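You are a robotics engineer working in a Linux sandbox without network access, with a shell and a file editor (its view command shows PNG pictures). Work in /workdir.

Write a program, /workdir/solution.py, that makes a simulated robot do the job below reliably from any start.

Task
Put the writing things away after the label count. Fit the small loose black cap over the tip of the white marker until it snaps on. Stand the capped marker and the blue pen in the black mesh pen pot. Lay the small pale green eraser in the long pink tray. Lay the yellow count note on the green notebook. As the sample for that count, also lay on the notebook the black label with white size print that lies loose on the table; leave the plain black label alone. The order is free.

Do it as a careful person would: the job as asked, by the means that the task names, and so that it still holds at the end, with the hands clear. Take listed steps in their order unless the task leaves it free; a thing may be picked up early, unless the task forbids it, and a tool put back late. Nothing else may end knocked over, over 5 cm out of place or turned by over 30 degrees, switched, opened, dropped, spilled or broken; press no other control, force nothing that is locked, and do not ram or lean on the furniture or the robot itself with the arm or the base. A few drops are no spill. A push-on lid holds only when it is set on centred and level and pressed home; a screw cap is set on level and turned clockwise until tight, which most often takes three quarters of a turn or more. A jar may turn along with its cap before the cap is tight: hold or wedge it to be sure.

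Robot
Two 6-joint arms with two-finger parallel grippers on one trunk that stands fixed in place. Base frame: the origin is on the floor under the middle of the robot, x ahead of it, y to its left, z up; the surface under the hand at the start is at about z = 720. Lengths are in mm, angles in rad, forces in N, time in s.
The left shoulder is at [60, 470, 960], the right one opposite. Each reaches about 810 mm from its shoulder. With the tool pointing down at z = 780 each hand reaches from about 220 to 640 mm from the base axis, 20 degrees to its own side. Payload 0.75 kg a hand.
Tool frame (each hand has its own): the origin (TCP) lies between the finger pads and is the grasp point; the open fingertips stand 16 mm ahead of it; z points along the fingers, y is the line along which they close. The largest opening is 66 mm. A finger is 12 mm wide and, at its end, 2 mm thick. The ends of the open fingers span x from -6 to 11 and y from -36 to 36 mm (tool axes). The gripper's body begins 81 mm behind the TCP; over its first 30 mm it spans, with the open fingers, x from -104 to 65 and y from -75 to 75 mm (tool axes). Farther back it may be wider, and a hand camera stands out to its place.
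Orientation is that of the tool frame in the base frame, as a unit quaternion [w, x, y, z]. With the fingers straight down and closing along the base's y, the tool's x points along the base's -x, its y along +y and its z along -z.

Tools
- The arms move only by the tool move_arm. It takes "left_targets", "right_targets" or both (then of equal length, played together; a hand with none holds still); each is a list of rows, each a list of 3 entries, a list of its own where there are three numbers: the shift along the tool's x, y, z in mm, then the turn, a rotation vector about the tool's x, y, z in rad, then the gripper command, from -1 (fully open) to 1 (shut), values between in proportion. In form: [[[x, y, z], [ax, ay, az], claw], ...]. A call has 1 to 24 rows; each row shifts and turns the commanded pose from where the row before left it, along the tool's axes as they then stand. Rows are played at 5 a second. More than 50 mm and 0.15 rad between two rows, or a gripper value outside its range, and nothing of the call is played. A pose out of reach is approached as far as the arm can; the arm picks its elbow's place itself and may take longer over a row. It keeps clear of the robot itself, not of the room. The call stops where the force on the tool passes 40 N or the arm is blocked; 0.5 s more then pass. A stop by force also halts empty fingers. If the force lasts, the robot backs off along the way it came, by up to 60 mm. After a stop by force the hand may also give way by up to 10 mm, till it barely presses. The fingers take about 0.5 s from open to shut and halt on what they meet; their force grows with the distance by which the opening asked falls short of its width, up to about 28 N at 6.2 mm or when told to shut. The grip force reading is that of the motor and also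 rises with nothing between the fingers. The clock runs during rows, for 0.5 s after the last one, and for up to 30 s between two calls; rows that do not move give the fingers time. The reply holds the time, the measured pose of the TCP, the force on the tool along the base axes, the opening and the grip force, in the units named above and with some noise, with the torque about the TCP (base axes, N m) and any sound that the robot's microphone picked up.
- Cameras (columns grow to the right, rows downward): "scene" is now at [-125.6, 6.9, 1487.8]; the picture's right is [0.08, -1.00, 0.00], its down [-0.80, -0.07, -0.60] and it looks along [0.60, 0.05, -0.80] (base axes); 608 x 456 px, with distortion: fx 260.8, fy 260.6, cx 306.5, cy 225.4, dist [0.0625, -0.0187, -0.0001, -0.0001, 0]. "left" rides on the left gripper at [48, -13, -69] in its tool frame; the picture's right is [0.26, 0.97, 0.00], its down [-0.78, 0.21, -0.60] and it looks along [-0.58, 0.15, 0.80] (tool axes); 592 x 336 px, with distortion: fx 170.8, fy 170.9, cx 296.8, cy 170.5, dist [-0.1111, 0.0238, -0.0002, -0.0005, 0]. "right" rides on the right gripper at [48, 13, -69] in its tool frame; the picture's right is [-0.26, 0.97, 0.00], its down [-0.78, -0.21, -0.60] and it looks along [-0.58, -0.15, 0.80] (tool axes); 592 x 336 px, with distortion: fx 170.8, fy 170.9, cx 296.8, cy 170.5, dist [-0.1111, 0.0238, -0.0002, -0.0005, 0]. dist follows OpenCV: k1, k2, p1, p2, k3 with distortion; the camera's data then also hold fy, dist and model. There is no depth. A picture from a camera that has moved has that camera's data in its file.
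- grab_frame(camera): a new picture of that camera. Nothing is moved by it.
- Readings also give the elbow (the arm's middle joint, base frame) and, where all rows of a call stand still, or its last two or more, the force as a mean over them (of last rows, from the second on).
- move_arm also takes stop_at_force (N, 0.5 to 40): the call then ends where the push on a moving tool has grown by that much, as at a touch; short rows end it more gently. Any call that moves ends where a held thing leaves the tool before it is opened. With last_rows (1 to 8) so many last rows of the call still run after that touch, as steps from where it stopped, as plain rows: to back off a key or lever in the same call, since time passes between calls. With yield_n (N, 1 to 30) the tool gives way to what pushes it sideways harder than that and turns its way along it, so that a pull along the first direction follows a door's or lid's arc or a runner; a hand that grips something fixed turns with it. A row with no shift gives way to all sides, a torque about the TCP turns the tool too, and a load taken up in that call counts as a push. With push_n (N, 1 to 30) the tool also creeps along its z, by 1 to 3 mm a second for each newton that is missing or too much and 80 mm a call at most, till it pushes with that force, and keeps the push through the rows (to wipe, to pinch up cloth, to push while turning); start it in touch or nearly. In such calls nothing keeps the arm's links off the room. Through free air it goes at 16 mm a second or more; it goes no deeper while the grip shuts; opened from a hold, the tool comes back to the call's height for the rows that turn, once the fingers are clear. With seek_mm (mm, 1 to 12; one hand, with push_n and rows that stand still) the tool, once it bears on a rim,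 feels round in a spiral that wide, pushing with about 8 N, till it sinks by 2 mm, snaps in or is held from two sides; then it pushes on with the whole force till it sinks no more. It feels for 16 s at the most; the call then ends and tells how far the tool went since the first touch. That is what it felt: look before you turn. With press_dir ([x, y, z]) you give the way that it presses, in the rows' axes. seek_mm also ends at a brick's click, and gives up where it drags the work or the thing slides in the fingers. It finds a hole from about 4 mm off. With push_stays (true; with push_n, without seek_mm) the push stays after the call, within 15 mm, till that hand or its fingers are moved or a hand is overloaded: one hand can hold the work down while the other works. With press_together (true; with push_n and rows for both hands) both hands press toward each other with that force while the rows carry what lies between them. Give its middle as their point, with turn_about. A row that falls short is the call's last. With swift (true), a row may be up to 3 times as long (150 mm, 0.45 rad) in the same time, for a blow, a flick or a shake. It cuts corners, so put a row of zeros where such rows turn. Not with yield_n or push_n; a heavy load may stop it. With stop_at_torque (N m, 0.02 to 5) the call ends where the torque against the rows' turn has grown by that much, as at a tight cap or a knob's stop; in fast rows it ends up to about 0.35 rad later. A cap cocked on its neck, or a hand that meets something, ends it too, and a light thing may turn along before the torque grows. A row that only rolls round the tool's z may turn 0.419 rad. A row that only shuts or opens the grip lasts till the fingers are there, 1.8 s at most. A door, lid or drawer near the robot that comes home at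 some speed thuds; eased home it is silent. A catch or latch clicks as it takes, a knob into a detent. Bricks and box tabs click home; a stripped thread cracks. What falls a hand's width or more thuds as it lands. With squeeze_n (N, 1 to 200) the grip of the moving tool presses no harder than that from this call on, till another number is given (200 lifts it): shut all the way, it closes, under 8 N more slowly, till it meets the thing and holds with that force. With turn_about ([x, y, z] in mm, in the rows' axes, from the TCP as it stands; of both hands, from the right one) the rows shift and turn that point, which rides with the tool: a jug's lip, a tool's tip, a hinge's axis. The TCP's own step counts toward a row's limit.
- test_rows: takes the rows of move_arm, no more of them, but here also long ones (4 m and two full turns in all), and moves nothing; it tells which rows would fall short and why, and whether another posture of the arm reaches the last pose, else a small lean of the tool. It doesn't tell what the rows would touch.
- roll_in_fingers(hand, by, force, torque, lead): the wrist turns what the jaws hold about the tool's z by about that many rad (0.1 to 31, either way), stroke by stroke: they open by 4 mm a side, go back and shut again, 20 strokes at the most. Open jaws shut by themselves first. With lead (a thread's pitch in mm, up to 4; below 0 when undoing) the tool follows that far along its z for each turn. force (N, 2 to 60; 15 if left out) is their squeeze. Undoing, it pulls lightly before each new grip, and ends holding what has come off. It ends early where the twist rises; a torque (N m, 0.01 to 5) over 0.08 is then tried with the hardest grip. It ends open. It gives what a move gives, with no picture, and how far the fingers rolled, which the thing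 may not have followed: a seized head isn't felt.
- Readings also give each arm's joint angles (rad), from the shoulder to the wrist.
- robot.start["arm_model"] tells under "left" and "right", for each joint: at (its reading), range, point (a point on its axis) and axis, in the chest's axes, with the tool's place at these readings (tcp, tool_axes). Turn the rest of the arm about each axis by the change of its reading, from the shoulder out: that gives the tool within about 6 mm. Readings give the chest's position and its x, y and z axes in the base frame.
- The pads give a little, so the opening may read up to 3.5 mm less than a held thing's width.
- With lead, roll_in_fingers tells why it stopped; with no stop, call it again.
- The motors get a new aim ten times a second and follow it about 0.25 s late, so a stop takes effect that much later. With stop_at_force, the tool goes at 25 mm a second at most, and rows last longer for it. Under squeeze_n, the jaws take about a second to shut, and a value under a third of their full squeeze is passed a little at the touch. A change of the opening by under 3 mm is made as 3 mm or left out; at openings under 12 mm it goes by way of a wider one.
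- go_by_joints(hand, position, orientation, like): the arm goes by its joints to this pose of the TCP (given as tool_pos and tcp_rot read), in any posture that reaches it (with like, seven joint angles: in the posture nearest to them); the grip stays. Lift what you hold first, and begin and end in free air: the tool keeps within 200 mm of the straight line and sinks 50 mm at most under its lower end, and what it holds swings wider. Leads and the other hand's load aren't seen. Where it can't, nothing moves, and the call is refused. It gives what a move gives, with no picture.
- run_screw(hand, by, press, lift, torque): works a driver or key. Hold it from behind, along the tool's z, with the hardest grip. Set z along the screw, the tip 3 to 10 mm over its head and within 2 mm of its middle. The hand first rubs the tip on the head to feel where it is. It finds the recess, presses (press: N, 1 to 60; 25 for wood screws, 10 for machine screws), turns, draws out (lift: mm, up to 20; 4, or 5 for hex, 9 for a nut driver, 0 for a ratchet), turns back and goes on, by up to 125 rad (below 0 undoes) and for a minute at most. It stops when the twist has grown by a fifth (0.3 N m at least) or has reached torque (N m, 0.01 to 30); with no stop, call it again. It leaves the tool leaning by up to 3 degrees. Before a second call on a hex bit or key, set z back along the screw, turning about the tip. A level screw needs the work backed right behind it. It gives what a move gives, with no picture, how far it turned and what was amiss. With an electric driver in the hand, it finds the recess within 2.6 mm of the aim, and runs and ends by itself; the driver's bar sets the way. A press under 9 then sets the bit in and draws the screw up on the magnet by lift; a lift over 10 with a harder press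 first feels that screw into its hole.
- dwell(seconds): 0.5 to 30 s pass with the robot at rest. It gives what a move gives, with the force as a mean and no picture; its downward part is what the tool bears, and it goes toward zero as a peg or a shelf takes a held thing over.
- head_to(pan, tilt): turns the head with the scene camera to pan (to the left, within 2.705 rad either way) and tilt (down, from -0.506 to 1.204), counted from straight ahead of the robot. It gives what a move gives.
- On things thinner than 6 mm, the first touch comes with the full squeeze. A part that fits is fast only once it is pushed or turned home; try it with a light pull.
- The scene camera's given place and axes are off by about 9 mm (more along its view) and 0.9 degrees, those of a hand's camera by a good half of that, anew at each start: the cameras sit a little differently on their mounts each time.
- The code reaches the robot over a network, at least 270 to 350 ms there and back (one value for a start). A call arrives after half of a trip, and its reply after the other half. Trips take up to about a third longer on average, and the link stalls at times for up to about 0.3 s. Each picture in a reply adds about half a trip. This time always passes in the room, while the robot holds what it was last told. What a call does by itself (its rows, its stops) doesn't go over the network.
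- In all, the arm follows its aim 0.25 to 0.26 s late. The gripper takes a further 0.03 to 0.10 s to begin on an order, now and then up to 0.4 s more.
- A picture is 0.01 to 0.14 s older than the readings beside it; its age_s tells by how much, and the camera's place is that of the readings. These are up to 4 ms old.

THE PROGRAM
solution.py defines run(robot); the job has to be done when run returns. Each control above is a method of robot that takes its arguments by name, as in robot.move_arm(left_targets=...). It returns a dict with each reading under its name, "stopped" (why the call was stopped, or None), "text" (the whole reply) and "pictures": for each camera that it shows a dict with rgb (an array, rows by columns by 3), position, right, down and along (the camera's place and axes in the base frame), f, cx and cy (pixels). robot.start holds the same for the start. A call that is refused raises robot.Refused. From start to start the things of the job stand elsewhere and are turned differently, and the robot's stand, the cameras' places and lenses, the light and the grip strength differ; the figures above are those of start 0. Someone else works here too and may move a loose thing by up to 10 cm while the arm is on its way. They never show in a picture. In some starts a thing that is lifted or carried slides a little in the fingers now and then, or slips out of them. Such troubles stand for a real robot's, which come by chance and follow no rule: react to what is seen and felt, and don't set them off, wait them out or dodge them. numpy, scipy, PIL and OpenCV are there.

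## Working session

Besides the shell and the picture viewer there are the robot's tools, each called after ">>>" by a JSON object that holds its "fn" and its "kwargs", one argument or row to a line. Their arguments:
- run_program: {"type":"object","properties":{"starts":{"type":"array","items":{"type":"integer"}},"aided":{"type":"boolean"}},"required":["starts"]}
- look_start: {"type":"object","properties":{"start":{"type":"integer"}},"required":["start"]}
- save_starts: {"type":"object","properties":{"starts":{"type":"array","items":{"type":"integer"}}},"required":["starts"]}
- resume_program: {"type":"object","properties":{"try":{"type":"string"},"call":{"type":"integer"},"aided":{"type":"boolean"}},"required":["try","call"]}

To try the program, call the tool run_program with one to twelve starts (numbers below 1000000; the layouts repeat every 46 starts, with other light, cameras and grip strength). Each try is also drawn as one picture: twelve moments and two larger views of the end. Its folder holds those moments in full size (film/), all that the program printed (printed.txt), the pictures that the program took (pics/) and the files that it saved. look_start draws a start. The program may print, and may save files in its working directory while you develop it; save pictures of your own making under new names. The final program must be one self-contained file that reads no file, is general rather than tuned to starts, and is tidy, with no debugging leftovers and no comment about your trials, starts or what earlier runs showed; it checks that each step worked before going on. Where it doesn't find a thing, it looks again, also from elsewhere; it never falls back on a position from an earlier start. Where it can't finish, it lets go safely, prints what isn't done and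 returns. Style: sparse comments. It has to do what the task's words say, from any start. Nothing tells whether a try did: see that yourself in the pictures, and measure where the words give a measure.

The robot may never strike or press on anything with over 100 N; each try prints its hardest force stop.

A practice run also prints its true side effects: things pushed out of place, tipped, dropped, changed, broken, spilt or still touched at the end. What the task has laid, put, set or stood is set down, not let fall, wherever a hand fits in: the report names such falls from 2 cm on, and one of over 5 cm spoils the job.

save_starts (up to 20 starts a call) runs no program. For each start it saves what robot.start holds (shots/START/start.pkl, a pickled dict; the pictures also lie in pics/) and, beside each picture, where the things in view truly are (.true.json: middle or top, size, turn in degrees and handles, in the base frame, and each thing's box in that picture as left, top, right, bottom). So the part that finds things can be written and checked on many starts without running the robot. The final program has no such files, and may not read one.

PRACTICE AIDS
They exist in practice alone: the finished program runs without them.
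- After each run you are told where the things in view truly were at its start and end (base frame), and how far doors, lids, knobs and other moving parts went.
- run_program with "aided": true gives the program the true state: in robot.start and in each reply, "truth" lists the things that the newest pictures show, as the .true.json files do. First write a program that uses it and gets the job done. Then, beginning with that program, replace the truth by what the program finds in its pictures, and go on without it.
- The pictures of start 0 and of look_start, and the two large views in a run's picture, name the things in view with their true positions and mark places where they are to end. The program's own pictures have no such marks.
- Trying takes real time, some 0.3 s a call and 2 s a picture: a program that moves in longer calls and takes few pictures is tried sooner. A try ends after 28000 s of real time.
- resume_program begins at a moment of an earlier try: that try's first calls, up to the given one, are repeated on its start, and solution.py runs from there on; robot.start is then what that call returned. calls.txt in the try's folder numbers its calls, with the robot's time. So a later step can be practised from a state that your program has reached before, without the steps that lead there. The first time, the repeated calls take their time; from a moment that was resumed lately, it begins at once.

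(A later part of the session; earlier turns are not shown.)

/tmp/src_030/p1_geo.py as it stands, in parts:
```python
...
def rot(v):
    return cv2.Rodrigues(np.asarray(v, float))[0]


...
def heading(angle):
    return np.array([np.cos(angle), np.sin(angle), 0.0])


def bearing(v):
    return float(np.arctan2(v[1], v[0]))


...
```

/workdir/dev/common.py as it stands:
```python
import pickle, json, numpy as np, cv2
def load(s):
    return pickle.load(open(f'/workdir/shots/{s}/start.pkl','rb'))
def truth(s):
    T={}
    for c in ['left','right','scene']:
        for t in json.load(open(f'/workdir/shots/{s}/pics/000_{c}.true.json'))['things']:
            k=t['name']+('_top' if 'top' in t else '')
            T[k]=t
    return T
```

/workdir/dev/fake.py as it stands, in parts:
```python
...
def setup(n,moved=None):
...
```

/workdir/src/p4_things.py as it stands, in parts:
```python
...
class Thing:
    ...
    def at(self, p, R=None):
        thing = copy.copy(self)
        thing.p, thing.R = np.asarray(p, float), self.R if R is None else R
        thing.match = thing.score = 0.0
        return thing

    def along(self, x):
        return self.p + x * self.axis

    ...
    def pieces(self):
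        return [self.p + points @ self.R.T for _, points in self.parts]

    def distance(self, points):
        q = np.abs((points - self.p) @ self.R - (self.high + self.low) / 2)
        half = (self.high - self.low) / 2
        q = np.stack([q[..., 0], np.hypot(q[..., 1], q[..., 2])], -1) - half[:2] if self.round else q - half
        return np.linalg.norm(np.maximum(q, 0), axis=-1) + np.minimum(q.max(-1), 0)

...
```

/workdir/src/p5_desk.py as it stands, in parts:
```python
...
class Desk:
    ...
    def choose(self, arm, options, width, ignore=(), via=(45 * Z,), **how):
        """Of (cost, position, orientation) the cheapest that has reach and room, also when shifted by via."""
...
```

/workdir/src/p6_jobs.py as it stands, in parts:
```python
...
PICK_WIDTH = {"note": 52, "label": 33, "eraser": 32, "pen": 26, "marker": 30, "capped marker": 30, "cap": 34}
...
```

```bash
cd /workdir; cat src/p4_things.py; cat dev/fake.py
```

```text
# ---------------------------------------------------------------- things

def rod(colour, *profile):
    """A round part along x, from pairs of place and radius."""
    ring = np.linspace(0, 2 * np.pi, 24, endpoint=False)
    return colour, np.array([[x, r * np.cos(a), r * np.sin(a)] for x, r in profile for a in ring])


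def block(colour, *size):
    return colour, corners(*[(-s / 2, s / 2) for s in size])


SHAPES = {
    "marker": [rod("white", (-64.5, 6.7), (38, 6.7)), rod("white", (38, 5.3), (47, 5.3), (57, 3.2)),
               rod("black", (57, 1.8), (64.5, 0.9))],
    "capped marker": [rod("white", (-64.5, 6.7), (38, 6.7)), rod("black", (38, 7), (71, 7))],
    "pen": [rod("blue", (-19, 4.8), (60, 4.8)), rod("black", (-56, 4.8), (-19, 4.8)),
            rod("white", (-71, 0.8), (-56, 3.8)), rod("white", (60, 2.3), (71, 2.3))],
    "cap": [rod("black", (-16.5, 7), (16.5, 7))],
    "pot": [rod("black", (-49, 40), (-43, 40)), rod("black", (46, 40), (49, 40))],
    "eraser": [block("mint", 23.5, 9.5, 7)],
    "note": [block("yellow", 45, 44, 0.6)],
    "label": [block("black", 25, 14, 0.6)],
    "notebook": [block("green", 150, 208, 13)],
    "tray": [block("pink", 420, 43, 11)],
}
FIXTURES = ("notebook", "tray", "pot")
# mixes of red, green and blue that drop at a part's edge
CONTRAST = {"white": (0, 0, 1), "yellow": (0, 1, -0.35), "green": (-1, 1, 0), "mint": (-0.6, 1, 0),
            "blue": (-0.6, 0, 1), "pink": (0, -1, 1), "black": (-0.6, -0.4, 0)}
ON_TABLE = np.array([[15, 0, 0, 0, 0, 0], [0, 15, 0, 0, 0, 0], [0, 0, 0, 0, 0, 0.3]])


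def outward(tangents):
    return tangents[:, ::-1] * [1, -1] / (np.linalg.norm(tangents, axis=1)[:, None] + 1e-9)


class Thing:
    """A body of convex parts at a pose."""

    def __init__(self, kind, p, R=np.eye(3), parts=None):
        self.kind, self.p, self.R = kind, np.asarray(p, float), R
        self.parts = parts or SHAPES[kind]
        points = np.vstack([points for _, points in self.parts])
        self.low, self.high = points.min(0), points.max(0)
        self.round, self.colour = len(points) > 8, self.parts[0][0]
        self.painted = np.vstack([points for colour, points in self.parts if colour == self.colour])
        self.match = self.score = 0.0

    @property
    def axis(self):
        return self.R[:, 0]

    @property
    def upright(self):
        return abs(self.axis[2]) > 0.9

    @property
    def merit(self):
        return self.match + 0.5 * self.score

    def at(self, p, R=None):
        thing = copy.copy(self)
        thing.p, thing.R = np.asarray(p, float), self.R if R is None else R
        thing.match = thing.score = 0.0
        return thing

    def along(self, x):
        return self.p + x * self.axis

    @property
    def bottom(self):
        return float(np.vstack(self.pieces())[:, 2].min())

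    def pieces(self):
        return [self.p + points @ self.R.T for _, points in self.parts]

    def distance(self, points):
        q = np.abs((points - self.p) @ self.R - (self.high + self.low) / 2)
        half = (self.high - self.low) / 2
        q = np.stack([q[..., 0], np.hypot(q[..., 1], q[..., 2])], -1) - half[:2] if self.round else q - half
        return np.linalg.norm(np.maximum(q, 0), axis=-1) + np.minimum(q.max(-1), 0)

    def outline(self, view):
        """Points of its silhouette in a view, with their outward normals and colours."""
        eye = (view.p - self.p) @ self.R
        facing = frame(np.clip(eye, self.low, self.high) - eye + 1e-6, (0.3, 0.5, 0.8))

        def flat(points):
            q = (points - eye) @ facing
            return np.float32(170 * q[:, 1:] / np.maximum(q[:, :1], 1e-3))

        hulls = [points[cv2.convexHull(flat(points), returnPoints=False).ravel()] for _, points in self.parts]
        for (colour, _), hull in zip(self.parts, hulls):
            ring = np.vstack([hull, hull[:1]])
            arc = np.r_[0, np.cumsum(np.linalg.norm(np.diff(ring, axis=0), axis=1))]
            local = np.stack([np.interp(np.linspace(0, arc[-1], 500), arc, c) for c in ring.T], -1)
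            here = view.project(self.p + local @ self.R.T)
            t = np.diff(here, axis=0)
            length = np.linalg.norm(t, axis=1) + 1e-9
            run = np.cumsum(length * np.all(abs(here[1:] - view.c) < view.c, 1))
            count = int(min(run[-1] / 2.5, 90))
            rows = np.searchsorted(run, (np.arange(count) + 0.5) * run[-1] / max(count, 1))
            beyond = flat(local[rows]) + outward(flat(local[rows + 1]) - flat(local[rows]))
            for (paint, _), other in zip(self.parts, hulls):
                nearer = norm(other.mean(0) - eye) < norm(hull.mean(0) - eye)
                if other is not hull and self.kind != "pot" and (paint == colour or nearer):
                    edge = flat(other)
                    free = np.array([cv2.pointPolygonTest(edge, spot, False) < 0 for spot in beyond.tolist()], bool)
                    rows, beyond = rows[free], beyond[free]
            yield colour, local[rows], here[rows], outward(t[rows])

    def edges(self, view, reach):
        """Its outline's points, where the view shows the edge for each, and how clearly."""
        found = []
        for colour, local, here, normals in self.outline(view):
            steps = np.arange(-reach, reach + 0.1, 0.25)
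            probe = (here[:, None] + steps[:, None] * normals[:, None]).astype(np.float32)
            if len(probe):
                def read(image, shift, how=cv2.INTER_LINEAR):
                    return cv2.remap(image, (probe + shift * normals[:, None]).astype(np.float32), None, how)
                drop = (read(view.light, -0.9) - read(view.light, 0.9)) @ CONTRAST[colour]
                clear = read(view.clear, 0, cv2.INTER_NEAREST) > 0
                drop *= clear * (0.3 + 0.7 * read(view.colours[colour], -1.8))
                best = np.argmax(drop * (1 - 0.4 * (steps / reach) ** 2), 1)
                rows = np.flatnonzero(clear[:, abs(steps) < 2.1].all(1))
                found.append((local[rows], probe[rows, best[rows]], normals[rows],
                              ramp(drop[rows, best[rows]], 0.015, 0.06)))
        return [np.concatenate(column) for column in zip(*found)] if found else None

    def moved(self, step):
        return self.at(self.p + step[:3], rot(step[3:]) @ self.R)

    def fit(self, views, freedom=ON_TABLE, reaches=(6, 4, 2.5)):
        """The thing, moved onto its outline in the views. Rows of freedom are likely shifts and turns."""
        def shown(x):
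            return list(zip(views, itertools.repeat(self.moved(x @ freedom))))

        x, match = fit_outlines(shown, len(freedom), reaches)
        thing = self.moved(x @ freedom)
        thing.match = match
        return thing

    def end_for_end(self):
        """The thing turned round, with its painted part in the same place."""
        return self.at(self.along(self.painted[:, 0].min() + self.painted[:, 0].max()), rot(np.pi * Z) @ self.R)

    def fit_either_way(self, views):
        """Like fit, but a lying stick is also tried end for end."""
        guesses = [self, self.end_for_end()] if len(self.parts) > 1 and not self.upright else [self]
        return max((guess.fit(views) for guess in guesses), key=lambda thing: thing.match)


def fit_outlines(shown, count, reaches):
    """Unknowns x, each about 1 in size, that put the things of shown(x) on the edges in their views; and how well."""
    def misses(x):
        pairs = itertools.compress(shown(x), visible)
        return np.concatenate([((view.project(thing.p + local @ thing.R.T) - spots) * normals).sum(1)
                               for (view, thing), (local, spots, normals, _) in zip(pairs, seen)])

    x = np.zeros(count)
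    for reach in reaches:
        edges = [thing.edges(view, reach) for view, thing in shown(x)]
        visible = [bool(found) and len(found[0]) > 0 for found in edges]
        seen = list(itertools.compress(edges, visible))
        if not seen:
            return np.zeros(count), 0.0
        clearly = np.concatenate([found[3] for found in seen])
        for _ in range(4):
            r = misses(x)
            J = np.array([misses(x + 0.01 * d) - r for d in np.eye(count)]).T / 0.01
            w = clearly / (1 + (3.5 * r / reach) ** 2)
            x = x - np.linalg.solve((J.T * w) @ J + np.eye(count), (J.T * w) @ r + x)
    return x, float(np.sum(clearly * np.exp(-(misses(x) / 1.6) ** 2)) / max(len(clearly), 12))


def box(xs, ys, zs):
    low, high = np.array([xs, ys, zs], float).T
    return Thing("box", (low + high) / 2, parts=[block("black", *(high - low))])


def top_view(views, points, colours, unseen=0.0):
    """Share of some colours at these points, the nearer and steeper views counting more."""
    total, weight = 1e-12 * unseen, 1e-12
    for view in views:
        rays = view.p - points
        w = view.sees(points) * np.maximum(rays[..., 2], 0) ** 3 / np.sum(rays * rays, -1) ** 2.25
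        share = view.sample(points, np.max([view.colours[colour] for colour in colours], 0))
        total, weight = total + w * share, weight + w
    return (total / weight).astype(np.float32)


def search(model, views, area, step, others=()):
    """Places in an area where the model, turned about the vertical, shows its colour; the best first."""
    size = model.high[1] if model.upright else norm(model.high[:2] - model.low[:2]) / 2
    half = int((size + 9) / step)
    bounds = np.add(area, np.array([-1, 1, -1, 1]) * half * step)
    layers = []
    for z in model.p[2] + (np.array([0.9, 0, -0.9]) * model.high[0] if model.upright else np.zeros(1)):
        points = grid(*bounds, step, z)
        taken = np.any([other.distance(points) < 3 for other in others], 0)
        layers.append(top_view(views, points, [model.colour]) * ~taken)
    ground = top_view(views, points, {"wood", "yellow", "pink", "green", "teal"} - {model.colour}, 0.8)
    ground[taken | (model.kind in FIXTURES)] = 1
    turns = np.linspace(0, np.pi, 1 if model.upright else int(np.clip(size / 1.7, 12, 48)), endpoint=False)
    scores = []
    for turn in turns:
        flat = (model.painted @ (rot(turn * Z) @ model.R).T)[:, 1::-1] / step + half
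        body = np.zeros((2 * half + 1,) * 2, np.float32)
        cv2.fillConvexPoly(body, cv2.convexHull(np.int32(8 * flat)), 1, shift=3)
        rim = np.float32(grow(body, 8 / step) & ~grow(body, 2 / step))
        scores.append(cv2.filter2D(np.mean(layers, 0), -1, body / body.sum() - rim / rim.sum())
                      * ramp(cv2.filter2D(ground, -1, rim / rim.sum()), 0.45, 0.8))
    scores = np.array(scores)[:, half:-half, half:-half]
    best, points = scores.max(0), points[half:-half, half:-half]
    for _ in range(4):
        i, j = np.unravel_index(best.argmax(), best.shape)
        yield float(best[i, j]), model.at(at_height(points[i, j], model.p[2]),
                                          rot(turns[scores[:, i, j].argmax()] * Z) @ model.R)
        best[np.linalg.norm(points - points[i, j], axis=-1) < 12 + size / 2] = -1


def resting(kind, floor=TABLE, upright=False):
    """A model of a thing as it rests on a surface."""
    thing = Thing(kind, np.zeros(3), frame(Z, X) if upright else np.eye(3))
    return thing.at((floor - thing.bottom) * Z)


"""planning-only dry run on the saved layouts with a perfect robot"""
from off import *
from common import load,truth
import traceback
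NAMES={'marker':'marker pen','pen':'pen','cap':'marker cap','pot':'pen pot','eraser':'eraser','note':'count note','label':'lone size label','notebook':'notebook','tray':'long pink tray'}
class FR:
    class Refused(Exception): pass
    def __init__(s,n): s.start=load(n)
def send(self,aims,openings=None,**o):
    if openings: self.opening=openings[-1]
    self.aim=aims[-1].copy(); self.q=self.goal.copy(); self.width=max(self.opening,12 if self.opening==0 else 0); CNT[0]+=1; CNT[1]+=len(aims)
CNT=[0,0]
Arm.send=send; Arm.take0=Arm.take
Arm.settle=lambda *a,**k:True
Arm.lift_off=lambda *a,**k:None
Arm.anchor=lambda *a,**k:None
def _fit(s,*a,**k):
    s.match=1; return s
Thing.fit=_fit
Arm.FRICTION=np.zeros((2,6)).tolist()
class F(Tidy):
    def look(s,arm=None,focus=None): return None
    def refind(s,*a,**k): return 0
    def holding(s,a): return True
    def find(s,*a,**k): return None
    def touch_down(s,*a): pass
    def feel_floor(s,*a): pass
    def between_fingers(s,*a): return True
    def approach(s,*a,**k): s.printed=True; return Tidy.approach(s,*a,**k)
    def sight_load(s,*a,**k): return 1
    def confirm(s,k,a): s.done.add(k); s.ev.append(k[:4]+'!')
    def take_stock(s,v=None): pass
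    def survey(s): pass
    def slide_cap_on(s):
        s.line_up(SEAT+68); s.line_up(SEAT); s.right.snapped=True; return 0
    def sight_both(s,v): pass
    def look_between(s): return []
    def slide(s,k): Tidy.slide(s,k); s.ev.append('slide')
    def lay_down(s,a,b=None,**k): Tidy.lay_down(s,a,b,**k); s.ev.append('lay-'+a.side[0])
    def grasp(s,a,k,p,R):
        t=s.things[k]; gap=s.clearance(a,PICK_WIDTH[k],[k])(p,R)
        s.ev.append(f'{a.side[0]}:{k[:4]}(p{np.degrees(np.arcsin(R[2,0])):.0f} r{np.degrees(np.arcsin(R[2,1])):.0f} s{0 if t.upright else np.degrees(np.arcsin(np.clip(R[:,1]@t.axis,-1,1))):.0f} g{gap:.0f})')
        return Tidy.grasp(s,a,k,p,R)
def setup(n,moved=None):
    T=truth(n); r=FR(n); d=F(r); d.ev=[]; d.printed=True
    for a in d.arms: a.take=lambda r:None; a.q=a.goal=a.aim=a.solve(*station(a,PARK))
    ref=None
    for k,off in(('count note',(0,0)),('lone size label',(40,110)),('marker pen',(36,11)),('marker cap',(161,140)),('tape tag',(-83,100))):
        if k in T: ref=np.array(T[k]['centre'][:2])+off; break
    for k,off in(('count note',(0,0)),('lone size label',(40,110)),('marker pen',(36,11)),('marker cap',(161,140))):
        T.setdefault(k,{'centre':[*(ref-off),720],**({'yaw':-90} if 'marker' in k else {})})
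    T.setdefault('long pink tray',{'centre':[ref[0]+26,ref[1]-295,725],'yaw':-90})
    T.setdefault('pen pot',{'centre':{1:[291,-198,0],5:[330,-260,0],15:[340,-300,0]}.get(n),'yaw':0})
    for k,nm in NAMES.items():
        if nm not in T: print('   missing',nm); continue
        t=T[nm]; m=resting(k,upright=k in('cap','pot'))
        d.things[k]=m.at(at_height(t['centre'],m.p[2]),rot(np.radians(t.get('yaw',20)+{'marker':90,'pen':180}.get(k,0))*Z)@m.R)
    d.near=ref[0]-270; d.back=d.near+325; d.end=500; d.fence(ref[1]-180)
    return d
if __name__=='__main__':
    for n in map(int,sys.argv[1:]):
        d=setup(n); t=time.time(); CNT[:]=0,0
        try: d.work()
        except Exception as e: traceback.print_exc(limit=-3)
        print(n,*d.ev,'LEFT' if d.left_to_do() else '',*d.left_to_do(),CNT,round(time.time()-t),flush=True)
```

```bash
cd /workdir/dev; cat > mc.py <<'EOF'
"""dry run with one thing moved 40-100 mm"""
from fake import *
import io, contextlib
def moved(n,kind,seed):
    rng=np.random.default_rng(seed*1000+n)
    d=setup(n); t=d.things[kind]
    for _ in range(200):
        a=rng.uniform(0,2*np.pi); r=rng.uniform(40,100)
        u=t.at(t.p+r*heading(a),rot(rng.uniform(-.5,.5)*Z)@t.R)
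        pts=np.vstack(u.pieces()); pts=np.vstack([pts,np.linspace(u.along(u.low[0]),u.along(u.high[0]),15)])
        if pts[:,0].min()<d.near+15 or pts[:,0].max()>d.back: continue
        if min(o.distance(pts).min() for k,o in d.things.items() if k!=kind and not (kind=='marker' and k=='note'))<10: continue
        d.things[kind]=u; return d,u
    return None,None
if __name__=='__main__':
    kind=sys.argv[1]; job={'cap':'capped marker','marker':'capped marker'}.get(kind,kind); bad=0; tot=0
    for seed in range(int(sys.argv[2])):
      for n in range(40):
        with contextlib.redirect_stdout(io.StringIO()): d,u=moved(n,kind,seed)
        if d is None: continue
        tot+=1
        def test():
            thing=d.things[kind]
            grips=d.any_grips
            for arm in d.arms if kind!='eraser' else d.arms[::-1]:
                with contextlib.suppress(Blocked):
                    d.choose(arm,grips(thing),PICK_WIDTH[kind],[kind],alone=True); return True
            return False
        if not test():
            bad+=1; print(kind,n,seed,u.p.round(),round(np.degrees(bearing(u.axis))),'near',round(d.near),'pot',d.things['pot'].p.round(),flush=True)
    print(kind,bad,'of',tot)
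EOF
(OMP_NUM_THREADS=1 timeout 500 python3 mc.py eraser 6 > /tmp/mc_er.txt 2>&1 &) ; OMP_NUM_THREADS=1 timeout 500 python3 mc.py pen 6 > /tmp/mc_pen.txt 2>&1; sleep 5; cat /tmp/mc_er.txt /tmp/mc_pen.txt
```

```text
eraser 38 1 [ 217. -302.  724.] -33 near 180 pot [ 320. -294.  769.]
eraser 17 3 [ 234. -275.  724.] 175 near 180 pot [ 357. -272.  769.]
eraser 38 4 [ 247. -303.  724.] -47 near 180 pot [ 320. -294.  769.]
eraser 3 of 240
pen 14 1 [201.  61. 725.] -90 near 180 pot [ 357. -178.  769.]
pen 20 3 [ 207. -190.  725.] -88 near 180 pot [ 314. -339.  769.]
pen 2 of 240
```

```bash
cd /workdir; cat src/p2_arm.py
```

```text
# ---------------------------------------------------------------- arms

def finger_pieces(width, length=BODY):
    """Corners of convex pieces of both fingers, in the fingertip frame."""
    cuts = [b for b in (0, 15, 30, 45, 60, BODY) if b <= length]
    return [np.array([[x, side * (width / 2 + min(y, 42)), -b] for b in ends
                      for x in (-5.1 - 0.33 * b, 5.1 + 0.21 * b)
                      for y in (0.09 * b, 1 + 0.42 * b + 1.1 * max(0, b - 30))])
            for side in (-1, 1) for ends in zip(cuts, cuts[1:])]


def hand_pieces(width):
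    """Fingers, camera, rail, motor and wrist."""
    return finger_pieces(width) + [corners((20, 62), (-28, 28), (-78, -135)),
                                   corners((-33, 15), (-76, 76), (-BODY, -150)),
                                   corners((-119, -30), (-28, 28), (-BODY, -185)),
                                   corners((-55, 50), (-50, 50), (-135, -240))]


@functools.lru_cache(None)
def hand_points(width):
    """Points spread through the hand, in the fingertip frame."""
    cloud = []
    for piece in hand_pieces(width):
        t = np.linspace(0, 1, 3 if np.ptp(piece, axis=0).max() < 70 else 6)
        mix = np.c_[1 - t, t]
        cloud.append(np.einsum("ai,bj,ck,ijkd->abcd", mix, mix, mix, piece.reshape(2, 2, 2, 3)).reshape(-1, 3))
    return np.vstack(cloud)


class Arm:
    """Kinematics, error model and motion of one arm."""

    # joint offsets, shift and turn of the base and of the tool, sag of four joints
    SPREAD = np.r_[[0.03] * 6, [3.0] * 3, [0.01] * 3, [1.0] * 3, [0.008] * 3, 0.002, 0.003, 0.01, 0.01]
    # how far a joint trails its aim, going up and going down
    FRICTION = [[0.003, -0.006, 0.002, 0.002, 0.002, 0.002], [-0.003, -0.04, -0.01, -0.002, -0.005, -0.002]]
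    STIFFNESS = np.array([200.0, 160.0, 200.0, 80.0, 80.0, 80.0])  # N m / rad

    def __init__(self, robot, side):
        self.robot, self.side = robot, side
        self.sign = 1 if side == "left" else -1
        model = robot.start["arm_model"][side]
        point, at = np.array(model["point"]), np.array(model["at"])
        self.shoulder = point[1] + robot.start["chest position"]
        upper = point[3] - point[1]
        self.links = norm(upper), norm(point[5] - point[3]), norm(np.array(model["tcp"]) - point[5])
        self.bend = np.arctan2(upper[:2] @ heading(-self.sign * at[0])[:2], upper[2]) - at[1]
        self.limits = np.array(model["range"])[[0, 1, 3, 4, 5, 6]]
        self.errors = np.zeros(len(self.SPREAD))
        self.senses = np.array([-self.sign, 1, 1, -self.sign, 1, -self.sign])
        self.partner, self.snapped, self.adrift = None, False, True
        self.take(robot.start)
        self.aim, self.goal = self.q.copy(), self.q.copy()
        self.drive, self.offset, self.lead = np.zeros(6), np.zeros(6), np.array(self.FRICTION)
        self.opening, self.load = self.width, None
        view = View(robot.start["pictures"][side])
        p, R = self.forward(self.q)
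        self.given_mount = R.T @ (view.p - p), R.T @ view.R
        self.mount = self.given_mount[0] - TIP, self.given_mount[1]

    def take(self, reply):
        q = np.array(reply[self.side + "_joint angles"])[[0, 1, 3, 4, 5, 6]] * self.senses
        p = self.forward(q)[0]
        J = np.array([self.forward(q + 1e-4 * step)[0] - p for step in np.eye(6)]).T / 1e-4
        self.q = q + np.linalg.pinv(J) @ (reply[self.side + "_tool_pos"] - p)
        self.width = reply[self.side + "_grip_width"]
        self.grip = reply[self.side + "_grasp_force"]
        self.force = np.array(reply[self.side + "_force"])
        self.snapped |= "heard: snap" in reply["text"]
        self.reply = reply

    def forward(self, q):
        base = rot(q[0] * Z)
        fore = base @ rot((q[1] + q[2]) * Y)
        R = fore @ rot(q[3] * Z) @ rot(q[4] * Y) @ rot(q[5] * Z)
        upper = base @ [np.sin(q[1] + self.bend), 0, np.cos(q[1] + self.bend)]
        return self.shoulder + self.links[0] * upper + self.links[1] * fore[:, 2] + self.links[2] * R[:, 2], R

    def inverse(self, p, R, near=None):
        """Joints for a pose as the motors read it, and the reach left over."""
        a, b, c = self.links
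        w = p - c * R[:, 2] - self.shoulder
        d = min(norm(w), a + b - 1e-3)
        elbow = np.arccos(np.clip((d * d - a * a - b * b) / (2 * a * b), -1, 1))
        upper = np.arctan2(norm(w[:2]), w[2]) - np.arctan2(b * np.sin(elbow), a + b * np.cos(elbow))
        M = (rot(bearing(w) * Z) @ rot((upper + elbow) * Y)).T @ R
        wrist = np.array([np.arctan2(M[1, 2], M[0, 2]), np.arccos(np.clip(M[2, 2], -1, 1)),
                          np.arctan2(M[2, 1], -M[2, 0])])
        if near is not None:
            both = np.array([wrist, wrist * [1, -1, 1] + [np.pi, 0, np.pi]])
            both = (both - near[3:] + np.pi) % (2 * np.pi) - np.pi
            wrist = near[3:] + both[np.argmin(np.abs(both).sum(1))]
        return np.r_[bearing(w), upper - self.bend, elbow + self.bend, wrist], a + b - norm(w)

    def pose(self, q=None, errors=None):
        """True pose of the fingertips at these joint readings."""
        q = self.q if q is None else q
        e = self.errors if errors is None else errors
        fore = q[1] + q[2]
        hand = 0.9 * (np.sin(fore) * np.cos(q[4]) + np.cos(fore) * np.sin(q[4]) * np.cos(q[3]))
        load = np.array([7 * np.sin(q[1] + self.bend) + 4 * np.sin(fore) + hand, 4 * np.sin(fore) + hand,
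                         -0.9 * np.sin(fore) * np.sin(q[4]) * np.sin(q[3]),
                         0.9 * (np.sin(fore) * np.cos(q[4]) * np.cos(q[3]) + np.cos(fore) * np.sin(q[4]))])
        p, R = self.forward(q + e[:6] + np.r_[0, e[18:] * (load - [8, 4, 0, 0]), 0])
        B = rot(e[9:12])
        return self.shoulder + e[6:9] + B @ (p + R @ (TIP + e[12:15]) - self.shoulder), B @ R @ rot(e[15:18])

    def solve(self, p, R, near=None, spare=4.0):
        """Joint readings that truly put the fingertips at this pose, or None."""
        rp, rR = p - R @ TIP, R
        for _ in range(4):
            q, left = self.inverse(rp, rR, near)
            if left < -40:
                return None
            near = q
            (tp, tR), (fp, fR) = self.pose(q), self.forward(q)
            rR = R @ tR.T @ fR
            rp = p + R @ tR.T @ (fp - tp)
        q, left = self.inverse(rp, rR, near)
        inside = np.all(q > self.limits[:, 0] + 0.06) and np.all(q < self.limits[:, 1] - 0.06)
        return q if inside and left > spare and q[4] > 0.2 else None

    def camera(self, q=None, errors=None):
        p, R = self.pose(q, errors)
        return p + R @ self.mount[0], R @ self.mount[1]

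    def hold(self, thing):
        """Take this to be where the held thing is now."""
        p, R = self.pose()
        self.load = thing.at(R.T @ (thing.p - p), R.T @ thing.R)

    def held(self, q=None):
        p, R = self.pose(q)
        return self.load.at(p + R @ self.load.p, R @ self.load.R)

    def pose_for(self, thing):
        """Pose of the hand that puts its load there."""
        R = thing.R @ self.load.R.T
        return thing.p - R @ self.load.p, R

    def pieces(self):
        p, R = self.pose()
        return [p + piece @ R.T for piece in hand_pieces(self.width)]

    def look(self):
        view = View(self.robot.grab_frame(camera=self.side)["pictures"][self.side])
        R = view.R @ self.given_mount[1].T
        view.q = self.q = self.inverse(view.p - R @ self.given_mount[0], R, self.q)[0]
        view.arm, view.width = self, self.width
        self.locate(view)
        return view

    def locate(self, view):
        """Give a picture of this hand its true pose, and mask the fingers in it."""
        view.p, view.R = self.camera(view.q)
        p, R = self.pose(view.q)
        view.clear[:] = 1
        links = [corners((-30, -5), side * (view.width / 2 + np.array([6, y])), (-55, -85))
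                 for side in (-1, 1) for y in (40, 75)]
        view.hide([p + piece @ R.T for piece in finger_pieces(view.width, 60) + links])

    def rows(self, aims, openings):
        rows, (p, R) = [], self.forward(self.aim)
        for q, opening in zip(aims, openings):
            p1, R1 = self.forward(q)
            claw = float(np.clip(1 - 2 * opening / OPEN, -1, 1))
            rows.append([(R.T @ (p1 - p)).tolist(), rotvec(R.T @ R1).tolist(), claw])
            p, R = p1, R1
        return rows

    def send(self, aims, openings=None, **options):
        """Command these joint aims. Returns why the call stopped, if it did."""
        openings = [self.opening] * len(aims) if openings is None else openings
        self.opening = openings[-1]
        steps = [(q, opening) for before, aim, opening in zip([self.aim] + list(aims), aims, openings)
                 for q in self.between(before, aim, 48.0, 0.145)]
        for k in range(0, len(steps), 24):
            aims, openings = zip(*steps[k:k + 24])
            reply = self.robot.move_arm(**{self.side + "_targets": self.rows(aims, openings)}, **options)
            self.take(reply)
            self.partner.take(reply)
            self.aim = aims[-1].copy()
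            why = reply["stopped"] or ("out of reach" if "out of reach" in reply["text"] else None)
            if why:
                self.aim, self.drive, self.adrift = self.q.copy(), np.zeros(6), True
                self.resync()
                return why
        return None

    def anchor(self):
        """Rows are relative: make sure, in free air, that they start from the aim that is assumed here."""
        p, R = self.forward(self.aim)
        turn = np.roll(Rotation.from_matrix(R).as_quat(), 1)
        with contextlib.suppress(self.robot.Refused):
            self.take(self.robot.go_by_joints(hand=self.side, position=p.tolist(), orientation=turn.tolist(),
                                              like=list(self.reply[self.side + "_joint angles"])))
            self.adrift = False

    def resync(self):
        """Plan on from where the arm really is."""
        self.goal, self.offset = self.q.copy(), np.clip(self.aim - self.q, *self.lead[::-1])

    def follow(self, path, rest=1, push=None, **options):
        """Go along a path of joint vectors, leading each joint by its friction."""
        aims, before, start = [], self.goal, self.q.copy()
        for q in path:
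            way = np.where(abs(q - before) > 0.0005, np.sign(q - before), self.drive)
            self.offset = np.where(way != self.drive, np.where(way > 0, *self.lead), self.offset)
            self.drive, before = way, q
            aims.append(q + self.offset + (0 if push is None else self.leaning(push, q)))
        self.goal = path[-1].copy()
        why = self.send(aims + aims[-1:] * rest, **options)
        if push is None and not why:
            lag = np.clip(self.aim - self.q, -0.08, 0.08)
            known = ((self.q - start) * self.drive > 0.003) | ((self.goal - self.q) * self.drive > 0.001)
            self.offset = np.where(known, lag, self.offset)
            if norm(level(self.pose()[0] - self.shoulder)) > 330:  # shoulder and elbow also sag
                ways = np.array([self.drive > 0, self.drive < 0])
                self.lead[:, 1:3] = np.where(known & ways, lag, self.lead)[:, 1:3]
        return why

    def between(self, q0, q1, step=30.0, turn=0.115):
        for n in itertools.count(1):
            path = np.linspace(q0, q1, n + 1)
            poses = [self.forward(q) for q in path]
            if all(norm(a[0] - b[0]) < step and np.trace(a[1].T @ b[1]) > 1 + 2 * np.cos(turn)
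                   for a, b in zip(poses, poses[1:])):
                return list(path[1:])

    def straight(self, p, R=None, step=25.0, start=None):
        """Joint path along a straight line, or None."""
        q = self.goal if start is None else start
        p0, R0 = self.pose(q)
        turn = rotvec(R0.T @ (R0 if R is None else R))
        n = int(max(norm(p - p0) / step, norm(turn) / 0.09)) + 1
        path = []
        for t in np.arange(1, n + 1) / n:
            q = self.solve(p0 + t * (p - p0), R0 @ rot(t * turn), q, spare=0.5)
            if q is None:
                return None
            path.append(q)
        return path

    def line(self, p, R=None, step=25.0, **options):
        path = self.straight(np.asarray(p, float), R, step)
        if path is None:
            raise Trouble(f"the {self.side} hand can't reach")
        return self.follow(path, **options)

    def jacobian(self, q):
        p, R = self.pose(q)
        moved = [self.pose(q + 1e-4 * step) for step in np.eye(6)]
        return np.array([np.r_[p1 - p, rotvec(R1 @ R.T)] for p1, R1 in moved]).T / 1e-4

    def settle(self, within=0.8, tries=4, slack=Z, roll=0.03):
        """Nudge the fingertips onto the goal, sparing the joints that stick most."""
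        goal = self.goal.copy()
        p1, R1 = self.pose(goal)
        care = np.eye(6) * ([1.0] * 3 + [45.0] * 3)
        care[:3, :3] -= 0.7 * np.outer(slack, slack)
        care[3:, 3:] += (1.2 / roll - 45) * np.outer(R1[:, 0], R1[:, 0])
        for k in range(tries + 1):
            p, R = self.pose()
            miss = care @ np.r_[p1 - p, rotvec(R1 @ R.T)]
            if norm(miss[:3]) < within and norm(miss[3:]) < 1.2 or k == tries:
                break
            J, options = care @ self.jacobian(self.q), []
            for used in itertools.product((0, 1), repeat=3):
                used = np.r_[used, 1, 1, 1]
                step = np.linalg.solve((J * used).T @ (J * used) + 200 * np.eye(6), (J * used).T @ miss)
                turning = used[:3] * np.where(step * self.drive < 0, 1, 0.1)[:3]
                options.append((norm(J @ step - miss) + turning @ [0.3, 3.0, 1.2], len(options), step))
            step = min(options)[2]
            step[abs(step) < 0.0012] = 0
            self.goal, self.offset = self.q.copy(), self.aim - self.q
            if self.follow([self.q + step]):
                return False
        self.goal, self.offset = goal, self.aim - goal
        return norm(miss[:3]) < 2 * within

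    def leaning(self, force, q):
        """Change of the joint aims that pushes with this force and moves nothing."""
        return self.jacobian(q)[:3].T @ force / 1000 / self.STIFFNESS

    def press(self, force, steps=3, **options):
        step = self.leaning(force, self.q)
        return self.send([self.aim + step * min(k / steps, 1) for k in range(1, steps + 2)], **options)

    def lift_off(self, height=8.0):
        """Rise by the shoulder alone, so that nothing drags while it sticks."""
        rise = np.array([0, -1, 0, 0, 0.5, 0]) * height / norm((self.pose()[0] - self.shoulder)[:2])
        self.goal = self.q.copy()
        self.offset = np.where(np.arange(6) == 1, self.aim - self.q, np.clip(self.aim - self.q, *self.lead[::-1]))
        for _ in range(4):
            z = self.pose()[0][2]
            self.follow([self.goal + rise * k / 3 for k in (1, 2, 3)])
            self.goal = self.q.copy()
            if self.pose()[0][2] > z + 0.4 * height:
                break

    def fingers(self, opening, steps=1, rest=2, **options):
        openings = list(np.linspace(min(self.width, OPEN), opening, steps + 1)[1:]) + [opening] * rest
        return self.send([self.aim] * len(openings), openings, **options)
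```

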